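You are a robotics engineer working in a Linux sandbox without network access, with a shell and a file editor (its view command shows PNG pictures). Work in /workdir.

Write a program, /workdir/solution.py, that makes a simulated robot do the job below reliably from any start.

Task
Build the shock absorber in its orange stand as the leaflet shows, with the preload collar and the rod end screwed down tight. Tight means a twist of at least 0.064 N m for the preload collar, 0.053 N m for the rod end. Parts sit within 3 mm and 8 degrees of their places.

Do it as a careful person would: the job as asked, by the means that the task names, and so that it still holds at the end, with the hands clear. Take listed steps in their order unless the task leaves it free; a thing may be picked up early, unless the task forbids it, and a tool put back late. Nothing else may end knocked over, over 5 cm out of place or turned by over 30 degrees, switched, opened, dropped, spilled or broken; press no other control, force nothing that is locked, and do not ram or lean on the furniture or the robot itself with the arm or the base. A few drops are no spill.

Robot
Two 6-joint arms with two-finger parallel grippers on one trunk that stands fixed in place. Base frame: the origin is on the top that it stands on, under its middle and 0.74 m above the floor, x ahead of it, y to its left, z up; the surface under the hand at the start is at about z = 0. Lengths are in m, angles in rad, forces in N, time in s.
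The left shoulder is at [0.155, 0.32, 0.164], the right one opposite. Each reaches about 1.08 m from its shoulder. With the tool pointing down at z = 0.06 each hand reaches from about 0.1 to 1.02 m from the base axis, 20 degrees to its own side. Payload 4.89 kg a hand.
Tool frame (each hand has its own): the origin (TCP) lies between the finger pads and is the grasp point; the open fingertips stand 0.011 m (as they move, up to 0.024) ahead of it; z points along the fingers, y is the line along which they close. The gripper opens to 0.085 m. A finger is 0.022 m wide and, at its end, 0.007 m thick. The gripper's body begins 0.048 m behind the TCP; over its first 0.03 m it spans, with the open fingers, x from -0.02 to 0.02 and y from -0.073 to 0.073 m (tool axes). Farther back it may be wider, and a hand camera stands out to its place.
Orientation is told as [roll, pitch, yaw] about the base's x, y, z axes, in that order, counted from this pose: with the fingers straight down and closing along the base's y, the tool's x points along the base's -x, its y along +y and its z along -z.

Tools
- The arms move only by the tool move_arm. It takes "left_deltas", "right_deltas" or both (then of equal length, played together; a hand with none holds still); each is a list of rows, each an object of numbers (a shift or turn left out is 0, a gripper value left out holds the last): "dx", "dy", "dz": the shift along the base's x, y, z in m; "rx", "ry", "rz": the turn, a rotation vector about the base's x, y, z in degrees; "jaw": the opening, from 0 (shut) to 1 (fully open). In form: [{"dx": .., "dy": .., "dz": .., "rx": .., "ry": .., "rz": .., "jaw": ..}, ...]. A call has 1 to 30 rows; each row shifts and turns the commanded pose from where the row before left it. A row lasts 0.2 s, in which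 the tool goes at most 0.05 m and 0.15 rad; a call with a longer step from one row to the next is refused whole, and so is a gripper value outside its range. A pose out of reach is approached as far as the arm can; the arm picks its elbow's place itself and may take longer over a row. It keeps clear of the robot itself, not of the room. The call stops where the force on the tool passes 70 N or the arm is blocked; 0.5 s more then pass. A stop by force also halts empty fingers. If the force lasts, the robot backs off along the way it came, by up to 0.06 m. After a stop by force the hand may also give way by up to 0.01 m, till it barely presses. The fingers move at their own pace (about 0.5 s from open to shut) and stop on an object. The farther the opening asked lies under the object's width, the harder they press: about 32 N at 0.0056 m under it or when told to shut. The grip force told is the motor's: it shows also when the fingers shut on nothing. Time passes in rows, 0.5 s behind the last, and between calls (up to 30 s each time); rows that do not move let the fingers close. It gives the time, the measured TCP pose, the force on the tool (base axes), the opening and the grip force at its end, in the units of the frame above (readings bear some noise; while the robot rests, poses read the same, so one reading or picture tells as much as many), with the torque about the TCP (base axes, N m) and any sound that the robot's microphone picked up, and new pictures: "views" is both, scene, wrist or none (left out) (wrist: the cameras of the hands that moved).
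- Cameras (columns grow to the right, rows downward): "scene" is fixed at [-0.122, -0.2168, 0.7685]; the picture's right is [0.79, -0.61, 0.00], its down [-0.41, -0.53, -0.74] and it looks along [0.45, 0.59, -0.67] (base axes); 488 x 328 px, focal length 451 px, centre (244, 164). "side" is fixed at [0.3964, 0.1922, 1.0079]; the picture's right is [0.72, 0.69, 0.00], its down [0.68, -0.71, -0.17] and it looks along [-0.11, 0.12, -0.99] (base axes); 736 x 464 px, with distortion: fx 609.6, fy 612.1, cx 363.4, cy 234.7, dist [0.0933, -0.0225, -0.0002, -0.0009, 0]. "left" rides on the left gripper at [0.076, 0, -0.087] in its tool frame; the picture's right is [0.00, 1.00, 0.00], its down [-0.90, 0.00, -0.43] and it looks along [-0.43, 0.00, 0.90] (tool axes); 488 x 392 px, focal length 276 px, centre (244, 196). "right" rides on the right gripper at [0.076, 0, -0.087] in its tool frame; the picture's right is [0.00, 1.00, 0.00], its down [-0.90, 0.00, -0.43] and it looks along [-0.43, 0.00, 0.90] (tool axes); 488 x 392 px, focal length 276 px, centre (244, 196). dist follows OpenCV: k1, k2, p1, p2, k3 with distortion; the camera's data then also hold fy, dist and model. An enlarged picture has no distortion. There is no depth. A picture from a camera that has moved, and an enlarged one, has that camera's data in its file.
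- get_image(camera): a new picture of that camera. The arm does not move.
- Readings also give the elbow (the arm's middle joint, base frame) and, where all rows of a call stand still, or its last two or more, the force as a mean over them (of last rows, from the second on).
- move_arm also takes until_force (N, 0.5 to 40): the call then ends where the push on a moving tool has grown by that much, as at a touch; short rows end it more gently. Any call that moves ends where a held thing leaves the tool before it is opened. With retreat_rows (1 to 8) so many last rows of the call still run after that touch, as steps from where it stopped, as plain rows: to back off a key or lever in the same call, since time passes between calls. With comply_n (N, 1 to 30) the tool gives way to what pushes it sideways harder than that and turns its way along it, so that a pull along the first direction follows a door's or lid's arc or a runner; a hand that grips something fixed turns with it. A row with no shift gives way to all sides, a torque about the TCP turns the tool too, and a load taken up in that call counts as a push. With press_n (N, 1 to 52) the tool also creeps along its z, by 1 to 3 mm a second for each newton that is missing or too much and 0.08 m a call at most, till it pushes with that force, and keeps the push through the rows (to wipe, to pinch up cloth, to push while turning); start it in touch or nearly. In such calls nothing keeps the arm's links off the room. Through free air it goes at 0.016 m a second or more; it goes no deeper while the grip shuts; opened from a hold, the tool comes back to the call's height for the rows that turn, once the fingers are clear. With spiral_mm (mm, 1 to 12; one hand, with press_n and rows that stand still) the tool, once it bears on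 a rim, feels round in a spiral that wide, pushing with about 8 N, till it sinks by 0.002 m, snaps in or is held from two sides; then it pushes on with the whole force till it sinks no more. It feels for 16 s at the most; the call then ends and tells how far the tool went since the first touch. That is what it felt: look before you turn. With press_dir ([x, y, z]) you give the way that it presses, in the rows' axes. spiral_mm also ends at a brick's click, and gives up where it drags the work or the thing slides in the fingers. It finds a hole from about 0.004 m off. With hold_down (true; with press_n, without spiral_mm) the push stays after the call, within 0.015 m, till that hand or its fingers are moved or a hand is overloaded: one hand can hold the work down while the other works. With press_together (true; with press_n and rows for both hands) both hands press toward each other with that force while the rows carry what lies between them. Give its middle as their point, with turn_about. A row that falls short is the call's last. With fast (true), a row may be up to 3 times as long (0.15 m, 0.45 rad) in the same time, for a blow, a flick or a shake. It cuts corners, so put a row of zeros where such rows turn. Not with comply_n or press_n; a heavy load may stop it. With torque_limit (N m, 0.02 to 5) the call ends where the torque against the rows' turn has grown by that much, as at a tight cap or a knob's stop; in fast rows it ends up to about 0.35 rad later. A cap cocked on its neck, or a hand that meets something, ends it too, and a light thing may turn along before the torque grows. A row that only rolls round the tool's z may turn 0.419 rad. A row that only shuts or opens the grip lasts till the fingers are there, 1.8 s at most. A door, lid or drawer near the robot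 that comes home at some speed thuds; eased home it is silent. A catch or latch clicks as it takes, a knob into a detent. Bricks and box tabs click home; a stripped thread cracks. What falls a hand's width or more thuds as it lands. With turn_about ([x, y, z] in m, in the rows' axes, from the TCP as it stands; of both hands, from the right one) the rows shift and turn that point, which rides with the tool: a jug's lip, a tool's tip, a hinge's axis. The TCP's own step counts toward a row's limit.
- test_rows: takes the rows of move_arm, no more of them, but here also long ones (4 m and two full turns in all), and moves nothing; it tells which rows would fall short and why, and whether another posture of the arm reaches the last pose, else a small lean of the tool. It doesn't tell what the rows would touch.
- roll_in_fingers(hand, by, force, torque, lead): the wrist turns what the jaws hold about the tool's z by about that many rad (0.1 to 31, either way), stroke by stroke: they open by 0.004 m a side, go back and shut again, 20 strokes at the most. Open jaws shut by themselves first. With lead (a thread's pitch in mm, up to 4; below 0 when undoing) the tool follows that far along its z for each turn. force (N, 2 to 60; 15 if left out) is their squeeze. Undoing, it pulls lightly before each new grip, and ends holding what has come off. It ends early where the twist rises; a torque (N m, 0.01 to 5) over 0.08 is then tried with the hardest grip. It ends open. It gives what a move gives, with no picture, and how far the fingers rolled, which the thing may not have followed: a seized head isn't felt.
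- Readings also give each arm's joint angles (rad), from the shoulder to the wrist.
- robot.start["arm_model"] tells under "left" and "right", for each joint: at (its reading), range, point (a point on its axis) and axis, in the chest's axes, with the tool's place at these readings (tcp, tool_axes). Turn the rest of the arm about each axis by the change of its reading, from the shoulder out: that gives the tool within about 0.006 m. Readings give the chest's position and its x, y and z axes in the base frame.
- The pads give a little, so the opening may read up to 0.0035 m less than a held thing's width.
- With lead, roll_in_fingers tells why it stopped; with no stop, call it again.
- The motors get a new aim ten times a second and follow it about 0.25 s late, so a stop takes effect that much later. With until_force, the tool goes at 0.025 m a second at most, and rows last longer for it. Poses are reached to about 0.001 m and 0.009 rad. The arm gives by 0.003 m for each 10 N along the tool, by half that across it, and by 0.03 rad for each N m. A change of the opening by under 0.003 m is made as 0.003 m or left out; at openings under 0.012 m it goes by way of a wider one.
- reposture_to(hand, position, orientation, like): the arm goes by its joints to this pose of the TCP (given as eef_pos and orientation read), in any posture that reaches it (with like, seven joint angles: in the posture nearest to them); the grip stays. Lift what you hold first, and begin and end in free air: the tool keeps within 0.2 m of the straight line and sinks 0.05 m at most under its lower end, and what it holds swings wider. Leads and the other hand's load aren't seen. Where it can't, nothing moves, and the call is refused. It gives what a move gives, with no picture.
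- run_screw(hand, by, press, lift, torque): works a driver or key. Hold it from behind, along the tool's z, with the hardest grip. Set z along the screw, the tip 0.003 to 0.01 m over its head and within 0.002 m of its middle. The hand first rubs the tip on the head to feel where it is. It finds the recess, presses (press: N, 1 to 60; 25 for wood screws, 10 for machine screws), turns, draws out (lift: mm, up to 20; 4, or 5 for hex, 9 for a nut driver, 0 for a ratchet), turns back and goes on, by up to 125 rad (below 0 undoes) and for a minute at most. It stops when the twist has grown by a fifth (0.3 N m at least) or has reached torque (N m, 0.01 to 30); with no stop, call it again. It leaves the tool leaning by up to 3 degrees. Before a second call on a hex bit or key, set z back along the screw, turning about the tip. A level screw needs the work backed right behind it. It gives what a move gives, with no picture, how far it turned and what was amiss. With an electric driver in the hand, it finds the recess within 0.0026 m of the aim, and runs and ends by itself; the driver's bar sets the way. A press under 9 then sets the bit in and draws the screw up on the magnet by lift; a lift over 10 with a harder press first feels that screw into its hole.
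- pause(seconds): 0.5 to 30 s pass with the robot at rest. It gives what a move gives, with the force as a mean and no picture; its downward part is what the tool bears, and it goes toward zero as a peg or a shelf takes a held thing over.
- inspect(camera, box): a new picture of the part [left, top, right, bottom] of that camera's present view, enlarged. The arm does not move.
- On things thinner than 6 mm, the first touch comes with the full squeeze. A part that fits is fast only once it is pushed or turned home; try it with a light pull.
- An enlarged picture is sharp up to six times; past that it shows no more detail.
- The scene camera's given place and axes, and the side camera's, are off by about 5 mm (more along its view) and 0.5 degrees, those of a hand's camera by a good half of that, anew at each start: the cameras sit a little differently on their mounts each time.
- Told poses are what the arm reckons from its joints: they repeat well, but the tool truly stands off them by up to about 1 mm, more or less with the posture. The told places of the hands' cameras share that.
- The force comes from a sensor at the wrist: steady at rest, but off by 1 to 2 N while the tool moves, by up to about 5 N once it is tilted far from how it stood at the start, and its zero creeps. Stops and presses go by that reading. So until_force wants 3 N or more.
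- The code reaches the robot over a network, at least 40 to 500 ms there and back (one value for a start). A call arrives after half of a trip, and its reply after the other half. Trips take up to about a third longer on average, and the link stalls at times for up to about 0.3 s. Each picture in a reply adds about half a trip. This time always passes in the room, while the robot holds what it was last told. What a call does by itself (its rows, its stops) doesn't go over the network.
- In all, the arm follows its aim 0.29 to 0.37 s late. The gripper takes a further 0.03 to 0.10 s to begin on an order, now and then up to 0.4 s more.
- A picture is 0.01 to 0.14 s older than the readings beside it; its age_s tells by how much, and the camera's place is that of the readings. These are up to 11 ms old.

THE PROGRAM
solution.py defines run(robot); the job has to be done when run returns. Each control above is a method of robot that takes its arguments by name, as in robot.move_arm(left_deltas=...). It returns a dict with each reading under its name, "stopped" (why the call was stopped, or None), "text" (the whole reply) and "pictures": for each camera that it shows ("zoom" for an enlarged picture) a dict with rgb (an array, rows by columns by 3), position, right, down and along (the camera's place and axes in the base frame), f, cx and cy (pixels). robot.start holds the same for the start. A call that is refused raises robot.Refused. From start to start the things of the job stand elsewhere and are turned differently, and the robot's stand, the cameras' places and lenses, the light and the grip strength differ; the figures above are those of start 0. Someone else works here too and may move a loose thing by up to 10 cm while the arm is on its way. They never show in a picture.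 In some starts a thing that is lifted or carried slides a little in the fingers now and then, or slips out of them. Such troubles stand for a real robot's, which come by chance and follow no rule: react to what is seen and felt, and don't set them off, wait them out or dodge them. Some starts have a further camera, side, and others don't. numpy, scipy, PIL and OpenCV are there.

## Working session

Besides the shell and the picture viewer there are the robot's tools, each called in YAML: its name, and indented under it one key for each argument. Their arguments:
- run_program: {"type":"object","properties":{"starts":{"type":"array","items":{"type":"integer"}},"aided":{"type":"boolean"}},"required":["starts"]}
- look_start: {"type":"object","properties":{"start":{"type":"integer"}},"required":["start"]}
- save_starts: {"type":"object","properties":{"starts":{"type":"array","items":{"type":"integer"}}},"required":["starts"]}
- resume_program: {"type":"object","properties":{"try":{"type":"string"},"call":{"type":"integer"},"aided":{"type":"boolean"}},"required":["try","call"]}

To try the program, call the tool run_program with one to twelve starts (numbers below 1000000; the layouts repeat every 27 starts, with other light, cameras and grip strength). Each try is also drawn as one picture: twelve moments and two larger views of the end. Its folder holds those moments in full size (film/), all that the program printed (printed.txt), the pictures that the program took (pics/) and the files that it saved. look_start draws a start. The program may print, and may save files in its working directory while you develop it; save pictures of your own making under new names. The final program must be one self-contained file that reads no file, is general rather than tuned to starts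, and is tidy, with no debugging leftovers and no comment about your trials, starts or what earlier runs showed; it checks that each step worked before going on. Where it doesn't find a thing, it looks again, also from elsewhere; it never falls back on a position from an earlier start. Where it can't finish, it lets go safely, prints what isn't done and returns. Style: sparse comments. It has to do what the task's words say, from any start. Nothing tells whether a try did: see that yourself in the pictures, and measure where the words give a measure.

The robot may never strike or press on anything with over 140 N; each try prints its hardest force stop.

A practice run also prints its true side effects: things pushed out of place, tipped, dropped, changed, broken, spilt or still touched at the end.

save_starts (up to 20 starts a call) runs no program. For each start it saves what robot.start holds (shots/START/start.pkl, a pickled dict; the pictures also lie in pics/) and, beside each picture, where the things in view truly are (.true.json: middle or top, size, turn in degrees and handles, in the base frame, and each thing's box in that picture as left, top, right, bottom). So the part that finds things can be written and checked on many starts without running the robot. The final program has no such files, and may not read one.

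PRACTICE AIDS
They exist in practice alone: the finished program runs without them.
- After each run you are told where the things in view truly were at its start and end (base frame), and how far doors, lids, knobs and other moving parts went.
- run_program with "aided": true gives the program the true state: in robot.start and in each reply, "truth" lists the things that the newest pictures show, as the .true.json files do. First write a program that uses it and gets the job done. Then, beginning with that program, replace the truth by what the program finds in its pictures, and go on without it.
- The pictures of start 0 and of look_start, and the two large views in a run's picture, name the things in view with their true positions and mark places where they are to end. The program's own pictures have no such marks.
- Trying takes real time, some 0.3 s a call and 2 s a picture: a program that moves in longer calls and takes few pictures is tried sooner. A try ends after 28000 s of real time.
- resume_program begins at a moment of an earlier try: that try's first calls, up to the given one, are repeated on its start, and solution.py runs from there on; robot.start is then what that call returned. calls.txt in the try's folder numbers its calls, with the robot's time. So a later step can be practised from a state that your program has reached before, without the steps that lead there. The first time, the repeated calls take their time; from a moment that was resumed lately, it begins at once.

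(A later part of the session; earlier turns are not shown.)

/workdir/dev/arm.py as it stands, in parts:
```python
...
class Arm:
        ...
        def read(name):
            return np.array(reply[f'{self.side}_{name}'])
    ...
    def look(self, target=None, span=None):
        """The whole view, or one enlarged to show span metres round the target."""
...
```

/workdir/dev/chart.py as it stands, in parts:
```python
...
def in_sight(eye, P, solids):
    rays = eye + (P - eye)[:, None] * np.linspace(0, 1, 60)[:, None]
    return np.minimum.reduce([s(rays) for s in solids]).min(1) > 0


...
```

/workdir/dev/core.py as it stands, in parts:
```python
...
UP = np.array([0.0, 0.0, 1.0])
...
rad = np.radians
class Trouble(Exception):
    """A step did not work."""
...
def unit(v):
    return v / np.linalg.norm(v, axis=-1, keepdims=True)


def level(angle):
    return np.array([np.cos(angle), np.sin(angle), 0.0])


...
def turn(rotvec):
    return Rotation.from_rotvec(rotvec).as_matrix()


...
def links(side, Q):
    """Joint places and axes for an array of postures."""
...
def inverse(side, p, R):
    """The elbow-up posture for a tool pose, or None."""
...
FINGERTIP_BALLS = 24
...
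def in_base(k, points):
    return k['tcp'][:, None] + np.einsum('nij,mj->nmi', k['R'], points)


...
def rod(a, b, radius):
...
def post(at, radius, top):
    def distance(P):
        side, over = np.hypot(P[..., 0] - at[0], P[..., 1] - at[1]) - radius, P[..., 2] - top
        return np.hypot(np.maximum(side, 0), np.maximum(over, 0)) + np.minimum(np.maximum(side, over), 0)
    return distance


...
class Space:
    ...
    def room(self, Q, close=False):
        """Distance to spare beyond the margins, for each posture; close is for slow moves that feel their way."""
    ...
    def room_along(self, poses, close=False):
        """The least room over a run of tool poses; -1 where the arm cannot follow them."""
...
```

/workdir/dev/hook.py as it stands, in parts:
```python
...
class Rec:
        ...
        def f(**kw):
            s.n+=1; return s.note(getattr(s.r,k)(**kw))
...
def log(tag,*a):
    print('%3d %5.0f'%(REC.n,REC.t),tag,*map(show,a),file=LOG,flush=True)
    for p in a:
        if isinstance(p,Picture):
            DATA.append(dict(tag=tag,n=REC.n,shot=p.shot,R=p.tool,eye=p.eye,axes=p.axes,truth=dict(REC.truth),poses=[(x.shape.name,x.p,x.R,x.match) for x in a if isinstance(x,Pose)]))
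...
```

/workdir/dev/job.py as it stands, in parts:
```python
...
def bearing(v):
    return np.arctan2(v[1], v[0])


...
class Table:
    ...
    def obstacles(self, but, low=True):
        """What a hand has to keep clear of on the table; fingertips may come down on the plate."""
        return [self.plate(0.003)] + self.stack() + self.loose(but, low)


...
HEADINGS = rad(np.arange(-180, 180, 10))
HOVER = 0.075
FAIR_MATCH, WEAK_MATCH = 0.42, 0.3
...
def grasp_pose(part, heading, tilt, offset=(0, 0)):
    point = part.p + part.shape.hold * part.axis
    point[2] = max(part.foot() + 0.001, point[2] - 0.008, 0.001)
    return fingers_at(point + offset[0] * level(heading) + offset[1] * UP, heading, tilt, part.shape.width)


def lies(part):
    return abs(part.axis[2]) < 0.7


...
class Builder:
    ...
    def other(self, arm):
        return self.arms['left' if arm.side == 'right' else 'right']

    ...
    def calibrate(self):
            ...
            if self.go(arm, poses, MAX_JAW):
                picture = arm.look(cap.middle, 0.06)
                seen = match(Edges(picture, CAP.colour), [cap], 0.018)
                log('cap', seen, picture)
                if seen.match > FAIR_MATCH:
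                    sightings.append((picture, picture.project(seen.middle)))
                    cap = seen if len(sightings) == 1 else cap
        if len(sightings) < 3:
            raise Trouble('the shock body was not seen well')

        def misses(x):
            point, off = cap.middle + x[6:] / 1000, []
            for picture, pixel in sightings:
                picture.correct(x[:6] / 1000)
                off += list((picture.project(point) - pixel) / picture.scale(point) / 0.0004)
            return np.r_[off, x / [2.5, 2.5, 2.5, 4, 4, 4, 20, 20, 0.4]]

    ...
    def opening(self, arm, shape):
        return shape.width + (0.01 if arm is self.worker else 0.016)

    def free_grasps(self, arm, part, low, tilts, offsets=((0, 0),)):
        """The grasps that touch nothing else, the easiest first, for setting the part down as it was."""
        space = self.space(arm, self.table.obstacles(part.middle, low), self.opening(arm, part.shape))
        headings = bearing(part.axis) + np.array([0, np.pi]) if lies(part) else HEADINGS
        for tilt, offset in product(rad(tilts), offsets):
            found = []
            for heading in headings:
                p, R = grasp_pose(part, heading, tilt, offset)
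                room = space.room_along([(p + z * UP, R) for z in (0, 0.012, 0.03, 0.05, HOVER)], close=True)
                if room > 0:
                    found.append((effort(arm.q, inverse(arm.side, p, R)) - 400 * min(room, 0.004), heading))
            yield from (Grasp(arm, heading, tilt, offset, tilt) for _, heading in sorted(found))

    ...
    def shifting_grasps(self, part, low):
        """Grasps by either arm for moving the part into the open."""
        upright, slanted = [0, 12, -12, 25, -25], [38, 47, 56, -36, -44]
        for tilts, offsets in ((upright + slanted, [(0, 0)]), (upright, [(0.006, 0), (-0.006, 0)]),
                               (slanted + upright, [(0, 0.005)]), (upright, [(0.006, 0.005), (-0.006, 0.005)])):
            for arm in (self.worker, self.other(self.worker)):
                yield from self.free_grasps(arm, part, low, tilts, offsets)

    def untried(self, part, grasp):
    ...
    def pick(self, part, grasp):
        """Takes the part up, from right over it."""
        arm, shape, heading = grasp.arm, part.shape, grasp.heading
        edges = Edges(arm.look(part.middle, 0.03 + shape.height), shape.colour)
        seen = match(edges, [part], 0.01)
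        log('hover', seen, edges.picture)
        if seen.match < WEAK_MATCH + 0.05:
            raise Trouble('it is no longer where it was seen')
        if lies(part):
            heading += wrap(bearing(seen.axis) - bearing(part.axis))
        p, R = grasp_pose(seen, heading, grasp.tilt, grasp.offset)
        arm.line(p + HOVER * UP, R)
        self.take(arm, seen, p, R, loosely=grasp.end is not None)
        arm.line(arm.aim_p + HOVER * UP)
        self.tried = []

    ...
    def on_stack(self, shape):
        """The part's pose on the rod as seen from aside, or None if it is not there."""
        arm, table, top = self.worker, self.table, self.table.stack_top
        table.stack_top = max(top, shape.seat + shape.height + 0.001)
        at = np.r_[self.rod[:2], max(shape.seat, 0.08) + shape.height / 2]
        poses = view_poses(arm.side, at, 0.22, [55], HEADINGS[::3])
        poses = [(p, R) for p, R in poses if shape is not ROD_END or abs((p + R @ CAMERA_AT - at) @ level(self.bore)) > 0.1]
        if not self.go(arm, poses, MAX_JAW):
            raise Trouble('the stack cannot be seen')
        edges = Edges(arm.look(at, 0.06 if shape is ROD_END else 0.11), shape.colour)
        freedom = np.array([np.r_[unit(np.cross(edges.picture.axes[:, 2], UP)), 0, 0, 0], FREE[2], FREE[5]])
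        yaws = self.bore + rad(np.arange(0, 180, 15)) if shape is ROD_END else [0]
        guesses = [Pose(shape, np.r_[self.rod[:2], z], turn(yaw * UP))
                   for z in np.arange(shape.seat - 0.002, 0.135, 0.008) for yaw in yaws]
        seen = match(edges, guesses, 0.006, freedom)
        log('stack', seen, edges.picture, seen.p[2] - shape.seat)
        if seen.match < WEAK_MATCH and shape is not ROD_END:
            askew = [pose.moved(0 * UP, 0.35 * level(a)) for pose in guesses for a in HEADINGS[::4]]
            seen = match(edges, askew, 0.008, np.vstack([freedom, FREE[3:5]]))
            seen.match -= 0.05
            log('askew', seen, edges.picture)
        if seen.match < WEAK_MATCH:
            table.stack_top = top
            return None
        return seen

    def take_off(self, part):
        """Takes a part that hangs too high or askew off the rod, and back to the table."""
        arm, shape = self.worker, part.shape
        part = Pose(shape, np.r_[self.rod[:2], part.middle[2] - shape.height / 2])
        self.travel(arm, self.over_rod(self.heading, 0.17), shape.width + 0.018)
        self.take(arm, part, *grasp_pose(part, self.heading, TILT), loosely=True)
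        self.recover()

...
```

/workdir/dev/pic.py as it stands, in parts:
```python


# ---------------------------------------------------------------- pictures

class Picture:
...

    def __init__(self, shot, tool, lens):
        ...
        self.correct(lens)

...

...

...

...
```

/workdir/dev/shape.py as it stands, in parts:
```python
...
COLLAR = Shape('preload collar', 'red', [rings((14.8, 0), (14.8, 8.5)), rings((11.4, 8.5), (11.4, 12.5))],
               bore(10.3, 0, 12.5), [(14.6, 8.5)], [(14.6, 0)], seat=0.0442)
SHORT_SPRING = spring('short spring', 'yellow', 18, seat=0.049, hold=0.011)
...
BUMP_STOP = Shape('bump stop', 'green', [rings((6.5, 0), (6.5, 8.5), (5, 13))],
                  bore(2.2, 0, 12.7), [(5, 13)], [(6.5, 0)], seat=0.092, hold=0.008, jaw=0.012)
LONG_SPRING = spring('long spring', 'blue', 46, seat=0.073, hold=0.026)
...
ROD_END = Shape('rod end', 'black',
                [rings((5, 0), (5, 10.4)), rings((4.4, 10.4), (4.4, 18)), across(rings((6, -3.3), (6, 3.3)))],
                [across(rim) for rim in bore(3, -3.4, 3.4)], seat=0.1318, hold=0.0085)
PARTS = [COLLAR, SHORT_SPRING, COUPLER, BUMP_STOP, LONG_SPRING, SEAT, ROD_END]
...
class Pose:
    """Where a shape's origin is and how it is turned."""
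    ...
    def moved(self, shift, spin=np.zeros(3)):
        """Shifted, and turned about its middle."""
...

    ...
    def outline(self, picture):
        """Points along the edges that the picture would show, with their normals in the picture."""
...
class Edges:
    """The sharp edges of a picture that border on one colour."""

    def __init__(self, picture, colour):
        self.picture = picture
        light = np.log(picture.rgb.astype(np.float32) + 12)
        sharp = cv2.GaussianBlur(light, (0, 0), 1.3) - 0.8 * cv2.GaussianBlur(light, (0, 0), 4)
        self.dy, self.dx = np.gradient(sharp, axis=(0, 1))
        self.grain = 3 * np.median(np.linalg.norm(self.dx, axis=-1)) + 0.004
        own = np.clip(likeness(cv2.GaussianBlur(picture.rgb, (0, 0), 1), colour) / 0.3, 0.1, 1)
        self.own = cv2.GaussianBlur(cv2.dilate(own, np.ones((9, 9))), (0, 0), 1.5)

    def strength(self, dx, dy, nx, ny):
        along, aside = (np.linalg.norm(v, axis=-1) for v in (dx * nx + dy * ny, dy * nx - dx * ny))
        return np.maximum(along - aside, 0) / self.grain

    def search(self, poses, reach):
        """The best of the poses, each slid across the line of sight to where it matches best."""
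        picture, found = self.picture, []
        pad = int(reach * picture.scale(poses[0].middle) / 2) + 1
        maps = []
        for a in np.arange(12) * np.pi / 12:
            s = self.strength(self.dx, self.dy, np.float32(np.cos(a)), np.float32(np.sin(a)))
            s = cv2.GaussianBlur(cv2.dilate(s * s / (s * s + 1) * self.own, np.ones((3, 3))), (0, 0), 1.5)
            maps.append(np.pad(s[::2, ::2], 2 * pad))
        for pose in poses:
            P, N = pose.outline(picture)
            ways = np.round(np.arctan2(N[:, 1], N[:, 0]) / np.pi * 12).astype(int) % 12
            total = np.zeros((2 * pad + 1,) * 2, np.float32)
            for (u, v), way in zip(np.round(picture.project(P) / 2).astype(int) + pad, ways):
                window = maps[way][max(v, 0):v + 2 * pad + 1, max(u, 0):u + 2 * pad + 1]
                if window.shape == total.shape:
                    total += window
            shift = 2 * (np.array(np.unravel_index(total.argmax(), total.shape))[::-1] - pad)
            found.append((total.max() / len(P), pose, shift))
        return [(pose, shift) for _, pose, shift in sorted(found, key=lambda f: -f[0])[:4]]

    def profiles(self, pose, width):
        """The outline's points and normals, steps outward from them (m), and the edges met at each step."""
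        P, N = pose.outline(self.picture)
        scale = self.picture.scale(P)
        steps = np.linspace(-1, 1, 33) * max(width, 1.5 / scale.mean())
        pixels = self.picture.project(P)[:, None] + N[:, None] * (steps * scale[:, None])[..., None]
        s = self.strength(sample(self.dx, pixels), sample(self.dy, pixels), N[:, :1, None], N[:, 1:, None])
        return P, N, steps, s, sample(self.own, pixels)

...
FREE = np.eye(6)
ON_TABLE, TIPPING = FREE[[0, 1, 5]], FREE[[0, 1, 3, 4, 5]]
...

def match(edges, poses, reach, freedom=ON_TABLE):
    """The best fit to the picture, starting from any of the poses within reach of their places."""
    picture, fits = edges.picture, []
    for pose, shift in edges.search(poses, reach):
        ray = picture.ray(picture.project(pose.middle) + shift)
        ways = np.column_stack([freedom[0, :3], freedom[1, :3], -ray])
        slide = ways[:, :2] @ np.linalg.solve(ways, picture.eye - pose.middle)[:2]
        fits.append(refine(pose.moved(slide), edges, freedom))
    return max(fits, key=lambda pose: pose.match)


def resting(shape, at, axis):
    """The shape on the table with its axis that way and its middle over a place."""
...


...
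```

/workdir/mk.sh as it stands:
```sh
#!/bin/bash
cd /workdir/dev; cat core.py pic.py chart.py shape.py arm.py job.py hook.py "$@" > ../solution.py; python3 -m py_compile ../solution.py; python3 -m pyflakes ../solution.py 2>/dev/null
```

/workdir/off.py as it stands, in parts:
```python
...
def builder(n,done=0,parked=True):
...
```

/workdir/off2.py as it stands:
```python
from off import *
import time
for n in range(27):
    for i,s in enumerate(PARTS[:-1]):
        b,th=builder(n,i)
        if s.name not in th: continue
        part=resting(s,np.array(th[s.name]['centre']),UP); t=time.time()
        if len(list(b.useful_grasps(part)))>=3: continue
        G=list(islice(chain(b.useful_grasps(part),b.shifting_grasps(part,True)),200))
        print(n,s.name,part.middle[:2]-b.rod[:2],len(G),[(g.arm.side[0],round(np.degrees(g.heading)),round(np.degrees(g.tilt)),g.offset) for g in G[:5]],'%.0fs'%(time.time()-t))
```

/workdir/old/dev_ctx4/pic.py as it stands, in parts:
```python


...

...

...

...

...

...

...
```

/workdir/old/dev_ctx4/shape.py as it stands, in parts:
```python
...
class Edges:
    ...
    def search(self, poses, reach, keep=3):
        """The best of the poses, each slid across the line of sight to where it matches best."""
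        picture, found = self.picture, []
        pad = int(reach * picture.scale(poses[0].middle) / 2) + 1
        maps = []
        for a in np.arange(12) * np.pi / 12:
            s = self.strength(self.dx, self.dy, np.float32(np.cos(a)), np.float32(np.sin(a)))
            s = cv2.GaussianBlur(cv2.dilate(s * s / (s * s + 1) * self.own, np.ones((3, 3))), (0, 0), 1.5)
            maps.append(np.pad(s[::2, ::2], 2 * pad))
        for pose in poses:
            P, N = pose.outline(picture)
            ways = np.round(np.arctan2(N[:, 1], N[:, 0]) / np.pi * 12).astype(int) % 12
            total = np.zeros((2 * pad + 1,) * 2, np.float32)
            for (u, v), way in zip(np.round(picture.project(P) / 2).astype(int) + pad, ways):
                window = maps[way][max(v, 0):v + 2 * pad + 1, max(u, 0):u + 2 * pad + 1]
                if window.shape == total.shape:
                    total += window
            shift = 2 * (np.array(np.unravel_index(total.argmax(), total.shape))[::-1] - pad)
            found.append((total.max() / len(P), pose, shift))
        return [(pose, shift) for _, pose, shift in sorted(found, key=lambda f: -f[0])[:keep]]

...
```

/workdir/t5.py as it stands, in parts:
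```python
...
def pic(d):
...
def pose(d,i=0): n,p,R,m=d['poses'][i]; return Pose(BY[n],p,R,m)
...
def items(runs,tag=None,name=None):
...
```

View /workdir/m.png

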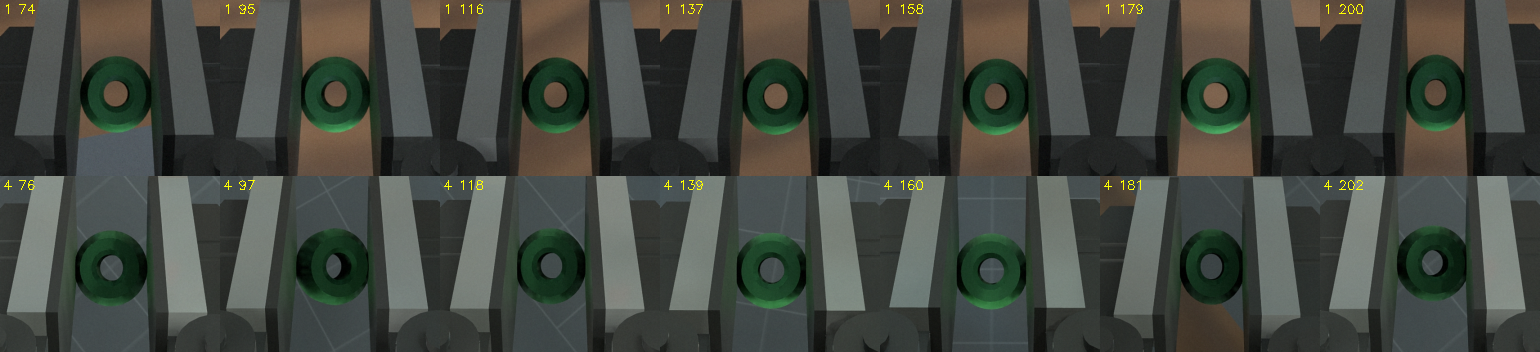

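```bash
cd /workdir && sed -i 's/hold=0.008, jaw=0.012)/hold=0.008, jaw=0.0085)/' dev/shape.py && cat > off3.py <<'E'
from off import *
def why(space,p,R):
    q=inverse(space.side,p,R)
    if q is None: return -1,'ik'
    k=links(space.side,q[None]); P=in_base(k,space.hand[:,:3])[0]; size=space.hand[:,3]+.005; size[:FINGERTIP_BALLS]-=.003
    best=min((((s(P)-size).min(),i,int((s(P)-size).argmin())) for i,s in enumerate(space.solids+space.robot_solids)))
    r=space.room(q[None],True)[0]
    return r,(best[1:] if abs(best[0]-r)<1e-6 else 'other')
n=int(sys.argv[1]); b,th=builder(n,3); s=BUMP_STOP
at=np.array(th[s.name]['centre']) if len(sys.argv)<3 else np.array(eval(sys.argv[2])); part=resting(s,at,UP)
for arm in b.arms.values():
  space=b.space(arm,b.table.obstacles(part.middle),0.021)
  print(arm.side,len(b.table.fixed),len(space.solids)); out=[]
  for t in range(-48,64,4):
    for h in range(-180,180,5):
      for off in ((0,0),(0,.005),(.006,0),(-.006,0),(-.006,.005),(.006,.005)):
        p,R=grasp_pose(part,rad(h),rad(t),off)
        r=min((why(space,p+z*UP,R) for z in (0,.03,.075)),key=lambda x:x[0])
        out.append((round(r[0]*1000,1),t,h,off,r[1]))
  out.sort(key=lambda x:-x[0]); print(*out[:22],sep='\n')
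E
python3 off3.py 5
```

```text
left 4 12
(np.float64(-4.2), 56, 65, (-0.006, 0), (5, 56))
(np.float64(-4.2), 56, 65, (-0.006, 0.005), (5, 56))
(np.float64(-5.6), 56, 70, (-0.006, 0), (5, 56))
(np.float64(-5.6), 56, 70, (-0.006, 0.005), (5, 56))
(np.float64(-6.1), 52, 70, (-0.006, 0), (5, 56))
(np.float64(-6.1), 52, 70, (-0.006, 0.005), (5, 56))
(np.float64(-6.4), 60, 75, (-0.006, 0), (5, 56))
(np.float64(-6.4), 60, 75, (-0.006, 0.005), (5, 56))
(np.float64(-6.8), 56, 75, (-0.006, 0), (5, 56))
(np.float64(-6.8), 56, 75, (-0.006, 0.005), (5, 56))
(np.float64(-7.1), 52, 75, (-0.006, 0), (5, 56))
(np.float64(-7.1), 52, 75, (-0.006, 0.005), (5, 56))
(np.float64(-7.5), -48, -105, (0.006, 0), (5, 24))
(np.float64(-7.5), -48, -105, (0.006, 0.005), (5, 24))
(np.float64(-7.5), 48, 75, (-0.006, 0), (5, 56))
(np.float64(-7.5), 48, 75, (-0.006, 0.005), (5, 56))
(np.float64(-7.6), 60, 80, (-0.006, 0), (5, 56))
(np.float64(-7.6), 60, 80, (-0.006, 0.005), (5, 56))
(np.float64(-7.7), 56, 70, (0, 0), (5, 56))
(np.float64(-7.7), 56, 70, (0, 0.005), (5, 56))
(np.float64(-7.8), 56, 80, (-0.006, 0), (5, 56))
(np.float64(-7.8), 56, 80, (-0.006, 0.005), (5, 56))
right 4 12
(np.float64(2.5), 4, -15, (-0.006, 0.005), (4, 9))
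(np.float64(1.8), 4, -20, (-0.006, 0.005), (6, 33))
(np.float64(0.3), 4, -25, (-0.006, 0.005), (6, 33))
(np.float64(0.2), -16, -150, (0.006, 0.005), (5, 24))
(np.float64(-0.0), 8, -10, (0, 0.005), (5, 28))
(np.float64(-0.1), 4, 30, (-0.006, 0.005), (7, 82))
(np.float64(-0.2), 4, -10, (-0.006, 0.005), (7, 82))
(np.float64(-0.3), -16, -150, (0.006, 0), (4, 3))
(np.float64(-0.5), -36, -145, (0.006, 0.005), (5, 24))
(np.float64(-0.5), 36, 35, (-0.006, 0.005), (5, 56))
(np.float64(-0.8), -32, -145, (0.006, 0), (5, 24))
(np.float64(-0.8), -32, -145, (0.006, 0.005), (5, 24))
(np.float64(-0.8), 32, 35, (-0.006, 0), (5, 56))
(np.float64(-0.8), 32, 35, (-0.006, 0.005), (5, 56))
(np.float64(-0.9), 4, 35, (-0.006, 0.005), (5, 56))
(np.float64(-1.0), -28, -145, (0.006, 0), (5, 24))
(np.float64(-1.0), -28, -145, (0.006, 0.005), (5, 24))
(np.float64(-1.0), 28, 35, (-0.006, 0), (5, 56))
(np.float64(-1.0), 28, 35, (-0.006, 0.005), (5, 56))
(np.float64(-1.1), 8, 35, (-0.006, 0.005), (5, 56))
(np.float64(-1.2), -40, -140, (0.006, 0.005), (5, 24))
(np.float64(-1.2), -24, -145, (0.006, 0), (5, 24))
```

```bash
cd /workdir && python3 - <<'E'
import re
s=open('dev/job.py').read()
s=s.replace('''    def free_grasps(self, arm, part, low, tilts, offsets=((0, 0),)):
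        """The grasps that touch nothing else, the easiest first, for setting the part down as it was."""
        space = self.space(arm, self.table.obstacles(part.middle, low), self.opening(arm, part.shape))
        headings = bearing(part.axis) + np.array([0, np.pi]) if lies(part) else HEADINGS
        for tilt, offset in product(rad(tilts), offsets):
            found = []
            for heading in headings:
                p, R = grasp_pose(part, heading, tilt, offset)
                room = space.room_along([(p + z * UP, R) for z in (0, 0.012, 0.03, 0.05, HOVER)], close=True)
                if room > 0:
''','''    def free_grasps(self, arm, part, low, tilts, offsets=((0, 0),), cramped=False):
        """The grasps that touch nothing else, the easiest first, for setting the part down as it was."""
        space = self.space(arm, self.table.obstacles(part.middle, low), self.opening(arm, part.shape))
        headings = np.r_[HEADINGS, HEADINGS + rad(5)] if cramped else HEADINGS
        if lies(part):
            headings = bearing(part.axis) + np.array([0, np.pi])
        for tilt, offset in product(rad(tilts), offsets):
            found = []
            for heading in headings if offset[0] * tilt < 0.003 else ():
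                p, R = grasp_pose(part, heading, tilt, offset)
                room = space.room_along([(p + z * UP, R) for z in (0, 0.012, 0.03, 0.05, HOVER)], close=True)
                if room > -0.002 * cramped:
''')
s=s.replace('''        upright, slanted = [0, 12, -12, 25, -25], [38, 47, 56, -36, -44]
        for tilts, offsets in ((upright + slanted, [(0, 0)]), (upright, [(0.006, 0), (-0.006, 0)]),
                               (slanted + upright, [(0, 0.005)]), (upright, [(0.006, 0.005), (-0.006, 0.005)])):
            for arm in (self.worker, self.other(self.worker)):
                yield from self.free_grasps(arm, part, low, tilts, offsets)
''','''        upright, slanted = [0, 12, -12, 25, -25], [38, -36, 47, -44, 56]
        shifted, raised = [(0.006, 0), (-0.006, 0)], [(0, 0.005), (0.006, 0.005), (-0.006, 0.005)]
        for tier in ((upright + slanted, [(0, 0)]), (upright + slanted, shifted),
                     (slanted + upright, [(0, 0)] + shifted, True), (slanted + upright, raised[:1], True),
                     ([0, 6, -6, 12, -12], raised, True)):
            for arm in (self.worker, self.other(self.worker)):
                yield from self.free_grasps(arm, part, low, *tier)
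''')
s=s.replace("return shape.width + (0.01 if arm is self.worker else 0.016)","return shape.width + (0.009 if arm is self.worker else 0.016)")
s=s.replace("""        if seen.match < WEAK_MATCH + 0.05:
            raise Trouble('it is no longer where it was seen')""","""        coils = lies(part) and shape in (SHORT_SPRING, LONG_SPRING)
        if seen.match < (0.2 if coils else 0.35):
            raise Trouble('it is no longer where it was seen')""")
open('dev/job.py','w').write(s)
E
python3 off2.py 2>&1 | cut -c1-230
```

```text
0 preload collar [-0.05   0.023] 200 [('r', 0, 0, (0, 0)), ('r', 10, 0, (0, 0)), ('r', 20, 12, (0, 0)), ('r', -160, -12, (0, 0)), ('r', 30, 25, (0, 0))] 8s
3 preload collar [-0.003  0.204] 200 [('r', 140, 39, (0, 0)), ('r', 150, 39, (0, 0)), ('r', 110, 12, (0, 0)), ('r', 120, 12, (0, 0)), ('r', 100, 12, (0, 0))] 1s
5 bump stop [-0.04  -0.007] 16 [('r', 40, 38, (-0.006, 0)), ('r', -145, -36, (0.006, 0)), ('r', 35, 25, (-0.006, 0)), ('r', -145, -25, (0.006, 0)), ('r', -10, 6, (0, 0.005))] 9s
5 long spring [-0.013  0.077] 200 [('r', -140, 0, (0, 0)), ('r', -130, 0, (0, 0)), ('r', -120, 0, (0, 0)), ('r', -110, 0, (0, 0)), ('r', 160, 0, (0, 0))] 3s
6 long spring [-0.053  0.232] 200 [('r', 140, 39, (0, 0)), ('r', 120, 25, (0, 0)), ('r', -60, -25, (0, 0)), ('r', 140, 38, (0, 0)), ('r', -50, -36, (0, 0))] 2s
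8 long spring [-0.092  0.022] 200 [('r', 90, 39, (0, 0)), ('r', 60, 39, (0, 0)), ('r', -160, 12, (0, 0)), ('r', -170, 12, (0, 0)), ('r', 90, 12, (0, 0))] 3s
9 bump stop [0.02  0.189] 200 [('r', -160, 0, (0, 0)), ('r', -150, 0, (0, 0)), ('r', -170, 0, (0, 0)), ('r', -140, 0, (0, 0)), ('r', -180, 0, (0, 0))] 1s
9 long spring [-0.01   0.107] 200 [('r', 20, 39, (0, 0)), ('r', 30, 39, (0, 0)), ('r', -160, 0, (0, 0)), ('r', -150, 0, (0, 0)), ('r', -170, 0, (0, 0))] 1s
11 spring seat [-0.038  0.08 ] 200 [('r', 30, 39, (0, 0)), ('r', -170, 39, (0, 0)), ('r', -130, 0, (0, 0)), ('r', -120, 0, (0, 0)), ('r', -180, 0, (0, 0))] 1s
14 bump stop [-0.037 -0.035] 200 [('l', -120, -44, (0.006, 0)), ('l', 60, 38, (-0.006, 0)), ('l', 55, 38, (-0.006, 0)), ('l', 65, 38, (-0.006, 0)), ('l', 50, 38, (-0.006, 0))] 14s
15 spring coupler [-0.047  0.094] 200 [('r', -180, 39, (0, 0)), ('r', 150, 12, (0, 0)), ('r', 140, 12, (0, 0)), ('r', 130, 12, (0, 0)), ('r', 120, 12, (0, 0))] 3s
15 long spring [0.172 0.137] 200 [('r', 80, 39, (0, 0)), ('r', 0, 39, (0, 0)), ('r', 90, 12, (0, 0)), ('r', 80, 12, (0, 0)), ('r', -120, -12, (0, 0))] 1s
17 bump stop [0.04  0.024] 200 [('r', -180, 25, (0, 0)), ('r', 0, -25, (0, 0)), ('r', 10, -25, (0, 0)), ('r', 0, -36, (0, 0)), ('r', 10, -36, (0, 0))] 6s
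17 long spring [-0.012  0.059] 200 [('r', -120, 0, (0, 0)), ('r', -110, 0, (0, 0)), ('r', -100, 0, (0, 0)), ('r', 140, 0, (0, 0)), ('r', -50, 0, (0, 0))] 4s
19 long spring [0.008 0.077] 200 [('r', 170, 39, (0, 0)), ('r', -180, 39, (0, 0)), ('r', -150, 0, (0, 0)), ('r', -140, 0, (0, 0)), ('r', -130, 0, (0, 0))] 1s
20 spring coupler [0.041 0.069] 200 [('r', 160, 39, (0, 0)), ('r', 150, 39, (0, 0)), ('r', -150, 0, (0, 0)), ('r', -160, 0, (0, 0)), ('r', -170, 0, (0, 0))] 1s
20 bump stop [-0.016  0.068] 200 [('r', -130, 0, (0, 0)), ('r', -120, 0, (0, 0)), ('r', -110, 0, (0, 0)), ('r', -100, 0, (0, 0)), ('r', 140, 0, (0, 0))] 3s
24 spring seat [-0.073  0.013] 200 [('r', 50, 39, (0, 0)), ('r', -140, 0, (0, 0)), ('r', -150, 0, (0, 0)), ('r', -60, 0, (0, 0)), ('r', -50, 0, (0, 0))] 4s
```

```bash
cd /workdir && python3 - <<'E'
s=open('dev/shape.py').read()
s=s.replace('''    """The sharp edges of a picture that border on one colour."""

    def __init__(self, picture, colour):
        self.picture = picture
''','''    """The sharp edges of a picture that border on one colour; hiding is what may stand in front of them."""

    def __init__(self, picture, colour, hiding=()):
        self.picture, self.hiding = picture, hiding
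''')
s=s.replace('''    def strength(self, dx, dy, nx, ny):''','''    def outline(self, pose):
        P, N = pose.outline(self.picture)
        shown = in_sight(self.picture.eye, P, self.hiding) if self.hiding else slice(None)
        return P[shown], N[shown]

    def strength(self, dx, dy, nx, ny):''')
s=s.replace("            P, N = pose.outline(picture)\n            ways","            P, N = self.outline(pose)\n            ways")
s=s.replace("        P, N = pose.outline(self.picture)\n        scale =","        P, N = self.outline(pose)\n        scale =")
s=s.replace("sorted(found, key=lambda f: -f[0])[:4]]","sorted(found, key=lambda f: -f[0])[:keep]]").replace("def search(self, poses, reach):","def search(self, poses, reach, keep):")
s=s.replace("def match(edges, poses, reach, freedom=ON_TABLE):","def match(edges, poses, reach, freedom=ON_TABLE, keep=4):").replace("edges.search(poses, reach):","edges.search(poses, reach, keep):")
open('dev/shape.py','w').write(s)
E
cat > t9.py <<'E'
from t5 import *
import time
for d in items(sys.argv[1],'stack'):
    P=pic(d); old=pose(d); shape=old.shape; t=d['truth']['shock body']['centre']; rodp=np.r_[old.p[:2],.135]
    if shape is ROD_END: continue
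    rodp=np.r_[np.array(t[:2])+[-.0009,-.0003],.135]
    res=[]
    for sh in (shape,PARTS[PARTS.index(shape)+1]):
        if sh is ROD_END: continue
        t0=time.time()
        edges=Edges(P,sh.colour,[post(rodp,.009,.081),post(rodp,.006,.09)])
        freedom = np.array([np.r_[unit(np.cross(P.axes[:, 2], UP)), 0, 0, 0], FREE[2], FREE[5]])
        guesses=[Pose(sh,np.r_[rodp[:2],z]) for z in np.arange(sh.seat-.006,.135,.002)]
        seen=match(edges,guesses,.002,freedom,8)
        res.append('%s %.2f dz %.1f (%.1fs)'%(sh.name,seen.match,(seen.p[2]-sh.seat)*1000,time.time()-t0))
    tt=d['truth'][shape.name]['centre']
    print(d['run'],d['n'],'old %.2f'%old.match,'true dz %.1f'%((tt[2]-shape.height/2-shape.seat)*1000),res)
E
python3 t9.py '03[0-3]_*'
```

```text
033_start0 86 old 0.41 true dz 0.5 ['preload collar 0.60 dz 1.1 (0.3s)', 'short spring 0.05 dz -7.3 (0.3s)']
033_start0 166 old 0.42 true dz -3.5 ['preload collar 0.60 dz -3.2 (0.4s)', 'short spring 0.05 dz -11.1 (0.3s)']
033_start0 194 old 0.46 true dz 0.0 ['short spring 0.65 dz 0.3 (0.3s)', 'spring coupler 0.33 dz -6.3 (0.3s)']
033_start0 259 old 0.28 true dz 0.0 ['spring coupler 0.57 dz 0.3 (0.3s)', 'bump stop 0.02 dz -10.3 (0.2s)']
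033_start0 276 old 0.24 true dz -63.0 ['spring coupler 0.31 dz -8.9 (0.3s)', 'bump stop 0.02 dz -9.6 (0.2s)']
033_start0 304 old 0.41 true dz 0.0 ['spring coupler 0.57 dz 0.5 (0.3s)', 'bump stop 0.02 dz -10.3 (0.2s)']
033_start0 331 old 0.60 true dz 0.5 ['bump stop 0.59 dz 0.5 (0.2s)', 'long spring 0.02 dz -6.7 (0.3s)']
033_start0 487 old 0.47 true dz 0.0 ['long spring 0.47 dz -0.0 (0.3s)', 'spring seat 0.28 dz -7.5 (0.3s)']
033_start0 518 old 0.47 true dz 0.5 ['spring seat 0.47 dz 0.9 (0.3s)']
033_start1 68 old 0.37 true dz 0.5 ['preload collar 0.53 dz 0.6 (0.3s)', 'short spring 0.04 dz 4.1 (0.3s)']
033_start1 136 old 0.37 true dz -3.5 ['preload collar 0.54 dz -3.4 (0.3s)', 'short spring 0.04 dz -11.5 (0.3s)']
033_start1 164 old 0.40 true dz 0.0 ['short spring 0.57 dz 0.4 (0.3s)', 'spring coupler 0.20 dz -7.1 (0.3s)']
033_start1 213 old 0.36 true dz 0.0 ['spring coupler 0.52 dz 0.9 (0.3s)', 'bump stop 0.02 dz 37.1 (0.2s)']
033_start4 70 old 0.43 true dz 0.5 ['preload collar 0.62 dz -1.6 (0.4s)', 'short spring 0.07 dz 12.6 (0.3s)']
033_start4 130 old 0.40 true dz -3.5 ['preload collar 0.59 dz -5.0 (0.3s)', 'short spring 0.05 dz 3.7 (0.3s)']
033_start4 158 old 0.51 true dz 0.0 ['short spring 0.72 dz -1.3 (0.3s)', 'spring coupler 0.20 dz -10.2 (0.3s)']
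033_start4 186 old 0.40 true dz 0.0 ['spring coupler 0.55 dz -0.6 (0.3s)', 'bump stop 0.04 dz 28.7 (0.3s)']
033_start4 229 old 0.56 true dz 0.5 ['bump stop 0.55 dz -1.2 (0.2s)', 'long spring 0.02 dz -9.0 (0.3s)']
033_start4 257 old 0.45 true dz 0.0 ['long spring 0.45 dz -0.6 (0.3s)', 'spring seat 0.16 dz -9.5 (0.3s)']
033_start4 285 old 0.56 true dz 0.5 ['spring seat 0.56 dz -0.6 (0.2s)']
```

```bash
cd /workdir && python3 - <<'E'
s=open('dev/job.py').read()
old=s[s.index("        edges = Edges(arm.look(at, 0.06 if shape is ROD_END else 0.11), shape.colour)"):s.index("    def take_off(self, part):")]
new='''        body = [post(self.rod, 0.009, 0.081), post(self.rod, 0.006, 0.09)]
        edges = Edges(arm.look(at, 0.06 if shape is ROD_END else 0.11), shape.colour, body)
        freedom = np.array([np.r_[unit(np.cross(edges.picture.axes[:, 2], UP)), 0, 0, 0], FREE[2], FREE[5]])
        lowest = shape.seat - (0.005 if shape in (COLLAR, ROD_END) else 0.001)
        yaws = self.bore + rad(np.arange(0, 180, 15)) if shape is ROD_END else [0]
        guesses = [Pose(shape, np.r_[self.rod[:2], z], turn(yaw * UP))
                   for z in np.arange(lowest, 0.137, 0.002) for yaw in yaws]
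        enough = 0.36 if shape.colour in ('white', 'black') else 0.25
        seen = match(edges, guesses, 0.002, freedom, 8)
        log('stack', seen, edges.picture, seen.p[2] - shape.seat)
        if seen.match < enough and shape is not ROD_END:
            askew = [pose.moved(0 * UP, 0.35 * level(a)) for pose in guesses[2::3] for a in HEADINGS[::4]]
            seen = match(edges, askew, 0.008, np.vstack([freedom, FREE[3:5]]), 8)
            seen.match -= 0.05
            log('askew', seen, edges.picture)
        if seen.match < enough or seen.p[2] < lowest - 0.003:
            table.stack_top = top
            return None
        return seen

'''
s=s.replace(old,new)
open('dev/job.py','w').write(s)
E
./mk.sh
```

```text
(no output)
```

run_program:
  starts: [1,5,13,14,17,24]
  aided: true

```text
start 1: the program ran to its end; ended at 972 s after 458 calls; force stops 0; side effects: none; picture: runs/035_start1/film.png
truly, at the start (base frame, m): short spring middle [0.204, 0.198, 0.009], turned -9.0 degrees; spring coupler middle [0.191, 0.343, 0.007], turned 35.0 degrees; bump stop middle [0.094, 0.249, 0.007], turned -74.0 degrees; long spring middle [0.376, 0.332, 0.023], turned 156.0 degrees; spring seat middle [0.172, 0.046, 0.006], turned -1.0 degrees; preload collar middle [0.245, 0.111, 0.006], turned 142.0 degrees; rod end middle [0.306, 0.353, 0.005], turned 64.0 degrees; peg stand middle [0.31, 0.08, 0.009], turned -90.0 degrees; leaflet middle [0.53, 0.405, 0.133], turned -89.0 degrees; shock body middle [0.25, 0.27, 0.075], turned -90.0 degrees; gearbox cover middle [0.325, -0.178, 0.016], turned -87.0 degrees; skate bearing middle [0.226, -0.138, 0.017], turned -90.0 degrees; skate bearing middle [0.184, -0.138, 0.017], turned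 -90.0 degrees; skate bearing middle [0.226, -0.18, 0.017], turned -90.0 degrees; bearing rack middle [0.205, -0.18, 0.009], turned -90.0 degrees; skate bearing middle [0.184, -0.18, 0.017], turned -90.0 degrees
truly, at the end (base frame, m): short spring middle [0.25, 0.27, 0.058], turned -15.0 degrees; spring coupler middle [0.25, 0.27, 0.07], turned -30.0 degrees; bump stop middle [0.25, 0.27, 0.099], turned -89.0 degrees; long spring middle [0.249, 0.271, 0.096], turned -171.0 degrees; spring seat middle [0.25, 0.27, 0.121], turned -68.0 degrees; preload collar middle [0.25, 0.27, 0.046], turned 100.0 degrees; rod end middle [0.25, 0.27, 0.141], turned -89.0 degrees
The shock absorber is built.
calls 458 t 971.4 cpu 24

start 5: the program ran to its end; ended at 887 s after 518 calls; force stops 1, the hardest at 70 N; side effects: none; picture: runs/035_start5/film.png
truly, at the start (base frame, m): short spring middle [0.437, 0.194, 0.009], turned -42.0 degrees; spring coupler middle [0.189, 0.322, 0.007], turned 16.0 degrees; bump stop middle [0.21, 0.363, 0.007], turned -67.0 degrees; long spring middle [0.237, 0.447, 0.023], turned -147.0 degrees; spring seat middle [0.274, 0.545, 0.006], turned 47.0 degrees; preload collar middle [0.254, 0.306, 0.006], turned -152.0 degrees; rod end middle [0.149, 0.065, 0.005], turned 171.0 degrees; gearbox cover middle [0.325, -0.078, 0.016], turned -87.0 degrees; peg stand middle [0.31, 0.18, 0.009], turned -90.0 degrees; skate bearing middle [0.226, -0.038, 0.017], turned -90.0 degrees; shock body middle [0.25, 0.37, 0.075], turned -90.0 degrees; skate bearing middle [0.226, -0.08, 0.017], turned -90.0 degrees; skate bearing middle [0.184, -0.038, 0.017], turned -90.0 degrees; skate bearing middle [0.226, -0.122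, 0.017], turned -90.0 degrees; skate bearing middle [0.184, -0.08, 0.017], turned -90.0 degrees; bearing rack middle [0.205, -0.08, 0.009], turned -90.0 degrees
truly, at the end (base frame, m): short spring middle [0.25, 0.37, 0.058], turned 154.0 degrees; spring coupler middle [0.25, 0.37, 0.07], turned 51.0 degrees; bump stop middle [0.25, 0.37, 0.099], turned -87.0 degrees; long spring middle [0.249, 0.37, 0.096], turned -167.0 degrees; spring seat middle [0.25, 0.37, 0.121], turned -38.0 degrees; preload collar middle [0.25, 0.37, 0.046], turned -145.0 degrees; rod end middle [0.25, 0.37, 0.141], turned 90.0 degrees
rod end: the right arm was stopped: stopped in row 5 (right hand): the force on the tool passed its limit at 70 N (the readings are from after the stop); the commanded pose is now the measured one
The shock absorber is built.
calls 518 t 886.7 cpu 40

start 13: the program ran to its end; ended at 938 s after 451 calls; force stops 0; side effects: none; picture: runs/035_start13/film.png
truly, at the start (base frame, m): short spring middle [0.088, -0.049, 0.009], turned -168.0 degrees; spring coupler middle [0.246, 0.141, 0.007], turned -67.0 degrees; bump stop middle [0.348, -0.028, 0.007], turned -76.0 degrees; long spring middle [0.137, 0.079, 0.023], turned -168.0 degrees; spring seat middle [0.165, 0.218, 0.006], turned -135.0 degrees; preload collar middle [0.37, 0.253, 0.006], turned 168.0 degrees; rod end middle [0.239, 0.262, 0.01], turned 20.0 degrees; peg stand middle [0.31, 0.03, 0.009], turned -90.0 degrees; shock body middle [0.25, 0.22, 0.075], turned -90.0 degrees; leaflet middle [0.526, 0.393, 0.133], turned -88.0 degrees; gearbox cover middle [0.325, -0.228, 0.016], turned -87.0 degrees; skate bearing middle [0.226, -0.188, 0.017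], turned -90.0 degrees; skate bearing middle [0.184, -0.188, 0.017], turned -90.0 degrees
truly, at the end (base frame, m): short spring middle [0.25, 0.22, 0.058], turned -156.0 degrees; spring coupler middle [0.25, 0.22, 0.07], turned -125.0 degrees; bump stop middle [0.25, 0.22, 0.099], turned -134.0 degrees; long spring middle [0.25, 0.22, 0.096], turned 111.0 degrees; spring seat middle [0.25, 0.22, 0.121], turned 53.0 degrees; preload collar middle [0.25, 0.22, 0.046], turned 35.0 degrees; rod end middle [0.25, 0.22, 0.141], turned -90.0 degrees
spring coupler: it slipped out of the fingers
rod end: it slipped out of the fingers
The shock absorber is built.
calls 451 t 937.4 cpu 24

start 14: the program ran to its end; ended at 729 s after 391 calls; force stops 0; side effects: none; picture: runs/035_start14/film.png
truly, at the start (base frame, m): short spring middle [0.402, -0.402, 0.009], turned 79.0 degrees; spring coupler middle [0.356, -0.1, 0.007], turned 110.0 degrees; bump stop middle [0.263, -0.165, 0.007], turned -80.0 degrees; long spring middle [0.101, -0.186, 0.023], turned -158.0 degrees; spring seat middle [0.343, 0.091, 0.006], turned 137.0 degrees; preload collar middle [0.158, -0.031, 0.006], turned -155.0 degrees; rod end middle [0.241, -0.132, 0.005], turned 86.0 degrees; leaflet middle [0.569, -0.139, 0.133], turned -106.0 degrees; shock body middle [0.3, -0.13, 0.075], turned -90.0 degrees; gearbox cover middle [0.375, -0.578, 0.016], turned -87.0 degrees; skate bearing middle [0.276, -0.538, 0.017], turned -90.0 degrees; skate bearing middle [0.276, -0.58, 0.017], turned -90.0 degrees; skate bearing middle [0.234, -0.538, 0.017], turned -90.0 degrees; skate bearing middle [0.234, -0.58, 0.017], turned -90.0 degrees; skate bearing middle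 [0.276, -0.622, 0.017], turned -90.0 degrees; bearing rack middle [0.255, -0.58, 0.009], turned -90.0 degrees
truly, at the end (base frame, m): short spring middle [0.3, -0.13, 0.058], turned -124.0 degrees; spring coupler middle [0.3, -0.13, 0.07], turned 96.0 degrees; bump stop middle [0.3, -0.13, 0.099], turned 29.0 degrees; long spring middle [0.299, -0.13, 0.096], turned -161.0 degrees; spring seat middle [0.3, -0.13, 0.121], turned 141.0 degrees; preload collar middle [0.3, -0.13, 0.046], turned -148.0 degrees; rod end middle [0.3, -0.13, 0.141], turned -90.0 degrees
The shock absorber is built.
calls 391 t 729.4 cpu 22

start 17: the program ran to its end; ended at 777 s after 491 calls; force stops 0; side effects: none; picture: runs/035_start17/film.png
truly, at the start (base frame, m): short spring middle [0.108, 0.139, 0.009], turned -93.0 degrees; spring coupler middle [0.355, 0.477, 0.007], turned 9.0 degrees; bump stop middle [0.29, 0.344, 0.007], turned -129.0 degrees; long spring middle [0.238, 0.379, 0.023], turned -126.0 degrees; spring seat middle [0.28, 0.195, 0.006], turned -103.0 degrees; preload collar middle [0.354, 0.348, 0.006], turned 24.0 degrees; rod end middle [0.201, 0.105, 0.005], turned 149.0 degrees; leaflet middle [0.547, 0.45, 0.133], turned -91.0 degrees; gearbox cover middle [0.325, -0.128, 0.016], turned -87.0 degrees; shock body middle [0.25, 0.32, 0.075], turned -90.0 degrees; peg stand middle [0.31, 0.13, 0.009], turned -90.0 degrees; skate bearing middle [0.226, -0.088, 0.017], turned -90.0 degrees; skate bearing middle [0.226, -0.13, 0.017], turned -90.0 degrees; skate bearing middle [0.184, -0.088, 0.017], turned -90.0 degrees; skate bearing middle [0.226, -0.172, 0.017], turned -90.0 degrees; skate bearing middle [0.184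, -0.13, 0.017], turned -90.0 degrees
truly, at the end (base frame, m): short spring middle [0.251, 0.32, 0.058], turned 179.0 degrees; spring coupler middle [0.251, 0.32, 0.07], turned 40.0 degrees; bump stop middle [0.25, 0.32, 0.099], turned -155.0 degrees; long spring middle [0.251, 0.32, 0.096], turned -150.0 degrees; spring seat middle [0.25, 0.32, 0.121], turned -133.0 degrees; preload collar middle [0.25, 0.32, 0.046], turned 46.0 degrees; rod end middle [0.25, 0.32, 0.141], turned -89.0 degrees
The shock absorber is built.
calls 491 t 776.5 cpu 27

start 24: the program ran to its end; ended at 782 s after 432 calls; force stops 0; side effects: none; picture: runs/035_start24/film.png
truly, at the start (base frame, m): short spring middle [0.215, 0.121, 0.009], turned 94.0 degrees; spring coupler middle [0.098, 0.244, 0.007], turned -52.0 degrees; bump stop middle [0.164, 0.285, 0.007], turned -145.0 degrees; long spring middle [0.171, 0.202, 0.023], turned 77.0 degrees; spring seat middle [0.177, 0.333, 0.006], turned 69.0 degrees; preload collar middle [0.306, 0.434, 0.006], turned -103.0 degrees; rod end middle [0.209, 0.259, 0.005], turned 27.0 degrees; gearbox cover middle [0.325, -0.128, 0.016], turned -87.0 degrees; peg stand middle [0.31, 0.13, 0.009], turned -90.0 degrees; leaflet middle [0.553, 0.359, 0.133], turned -83.0 degrees; shock body middle [0.25, 0.32, 0.075], turned -90.0 degrees; leaflet middle [0.569, -0.37, 0.133], turned -90.0 degrees
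truly, at the end (base frame, m): short spring middle [0.25, 0.32, 0.058], turned -24.0 degrees; spring coupler middle [0.25, 0.32, 0.07], turned -83.0 degrees; bump stop middle [0.25, 0.32, 0.099], turned -164.0 degrees; long spring middle [0.25, 0.32, 0.096], turned 29.0 degrees; spring seat middle [0.25, 0.32, 0.121], turned 28.0 degrees; preload collar middle [0.25, 0.32, 0.046], turned -76.0 degrees; rod end middle [0.25, 0.32, 0.141], turned 90.0 degrees
The shock absorber is built.
calls 432 t 782.3 cpu 21
```

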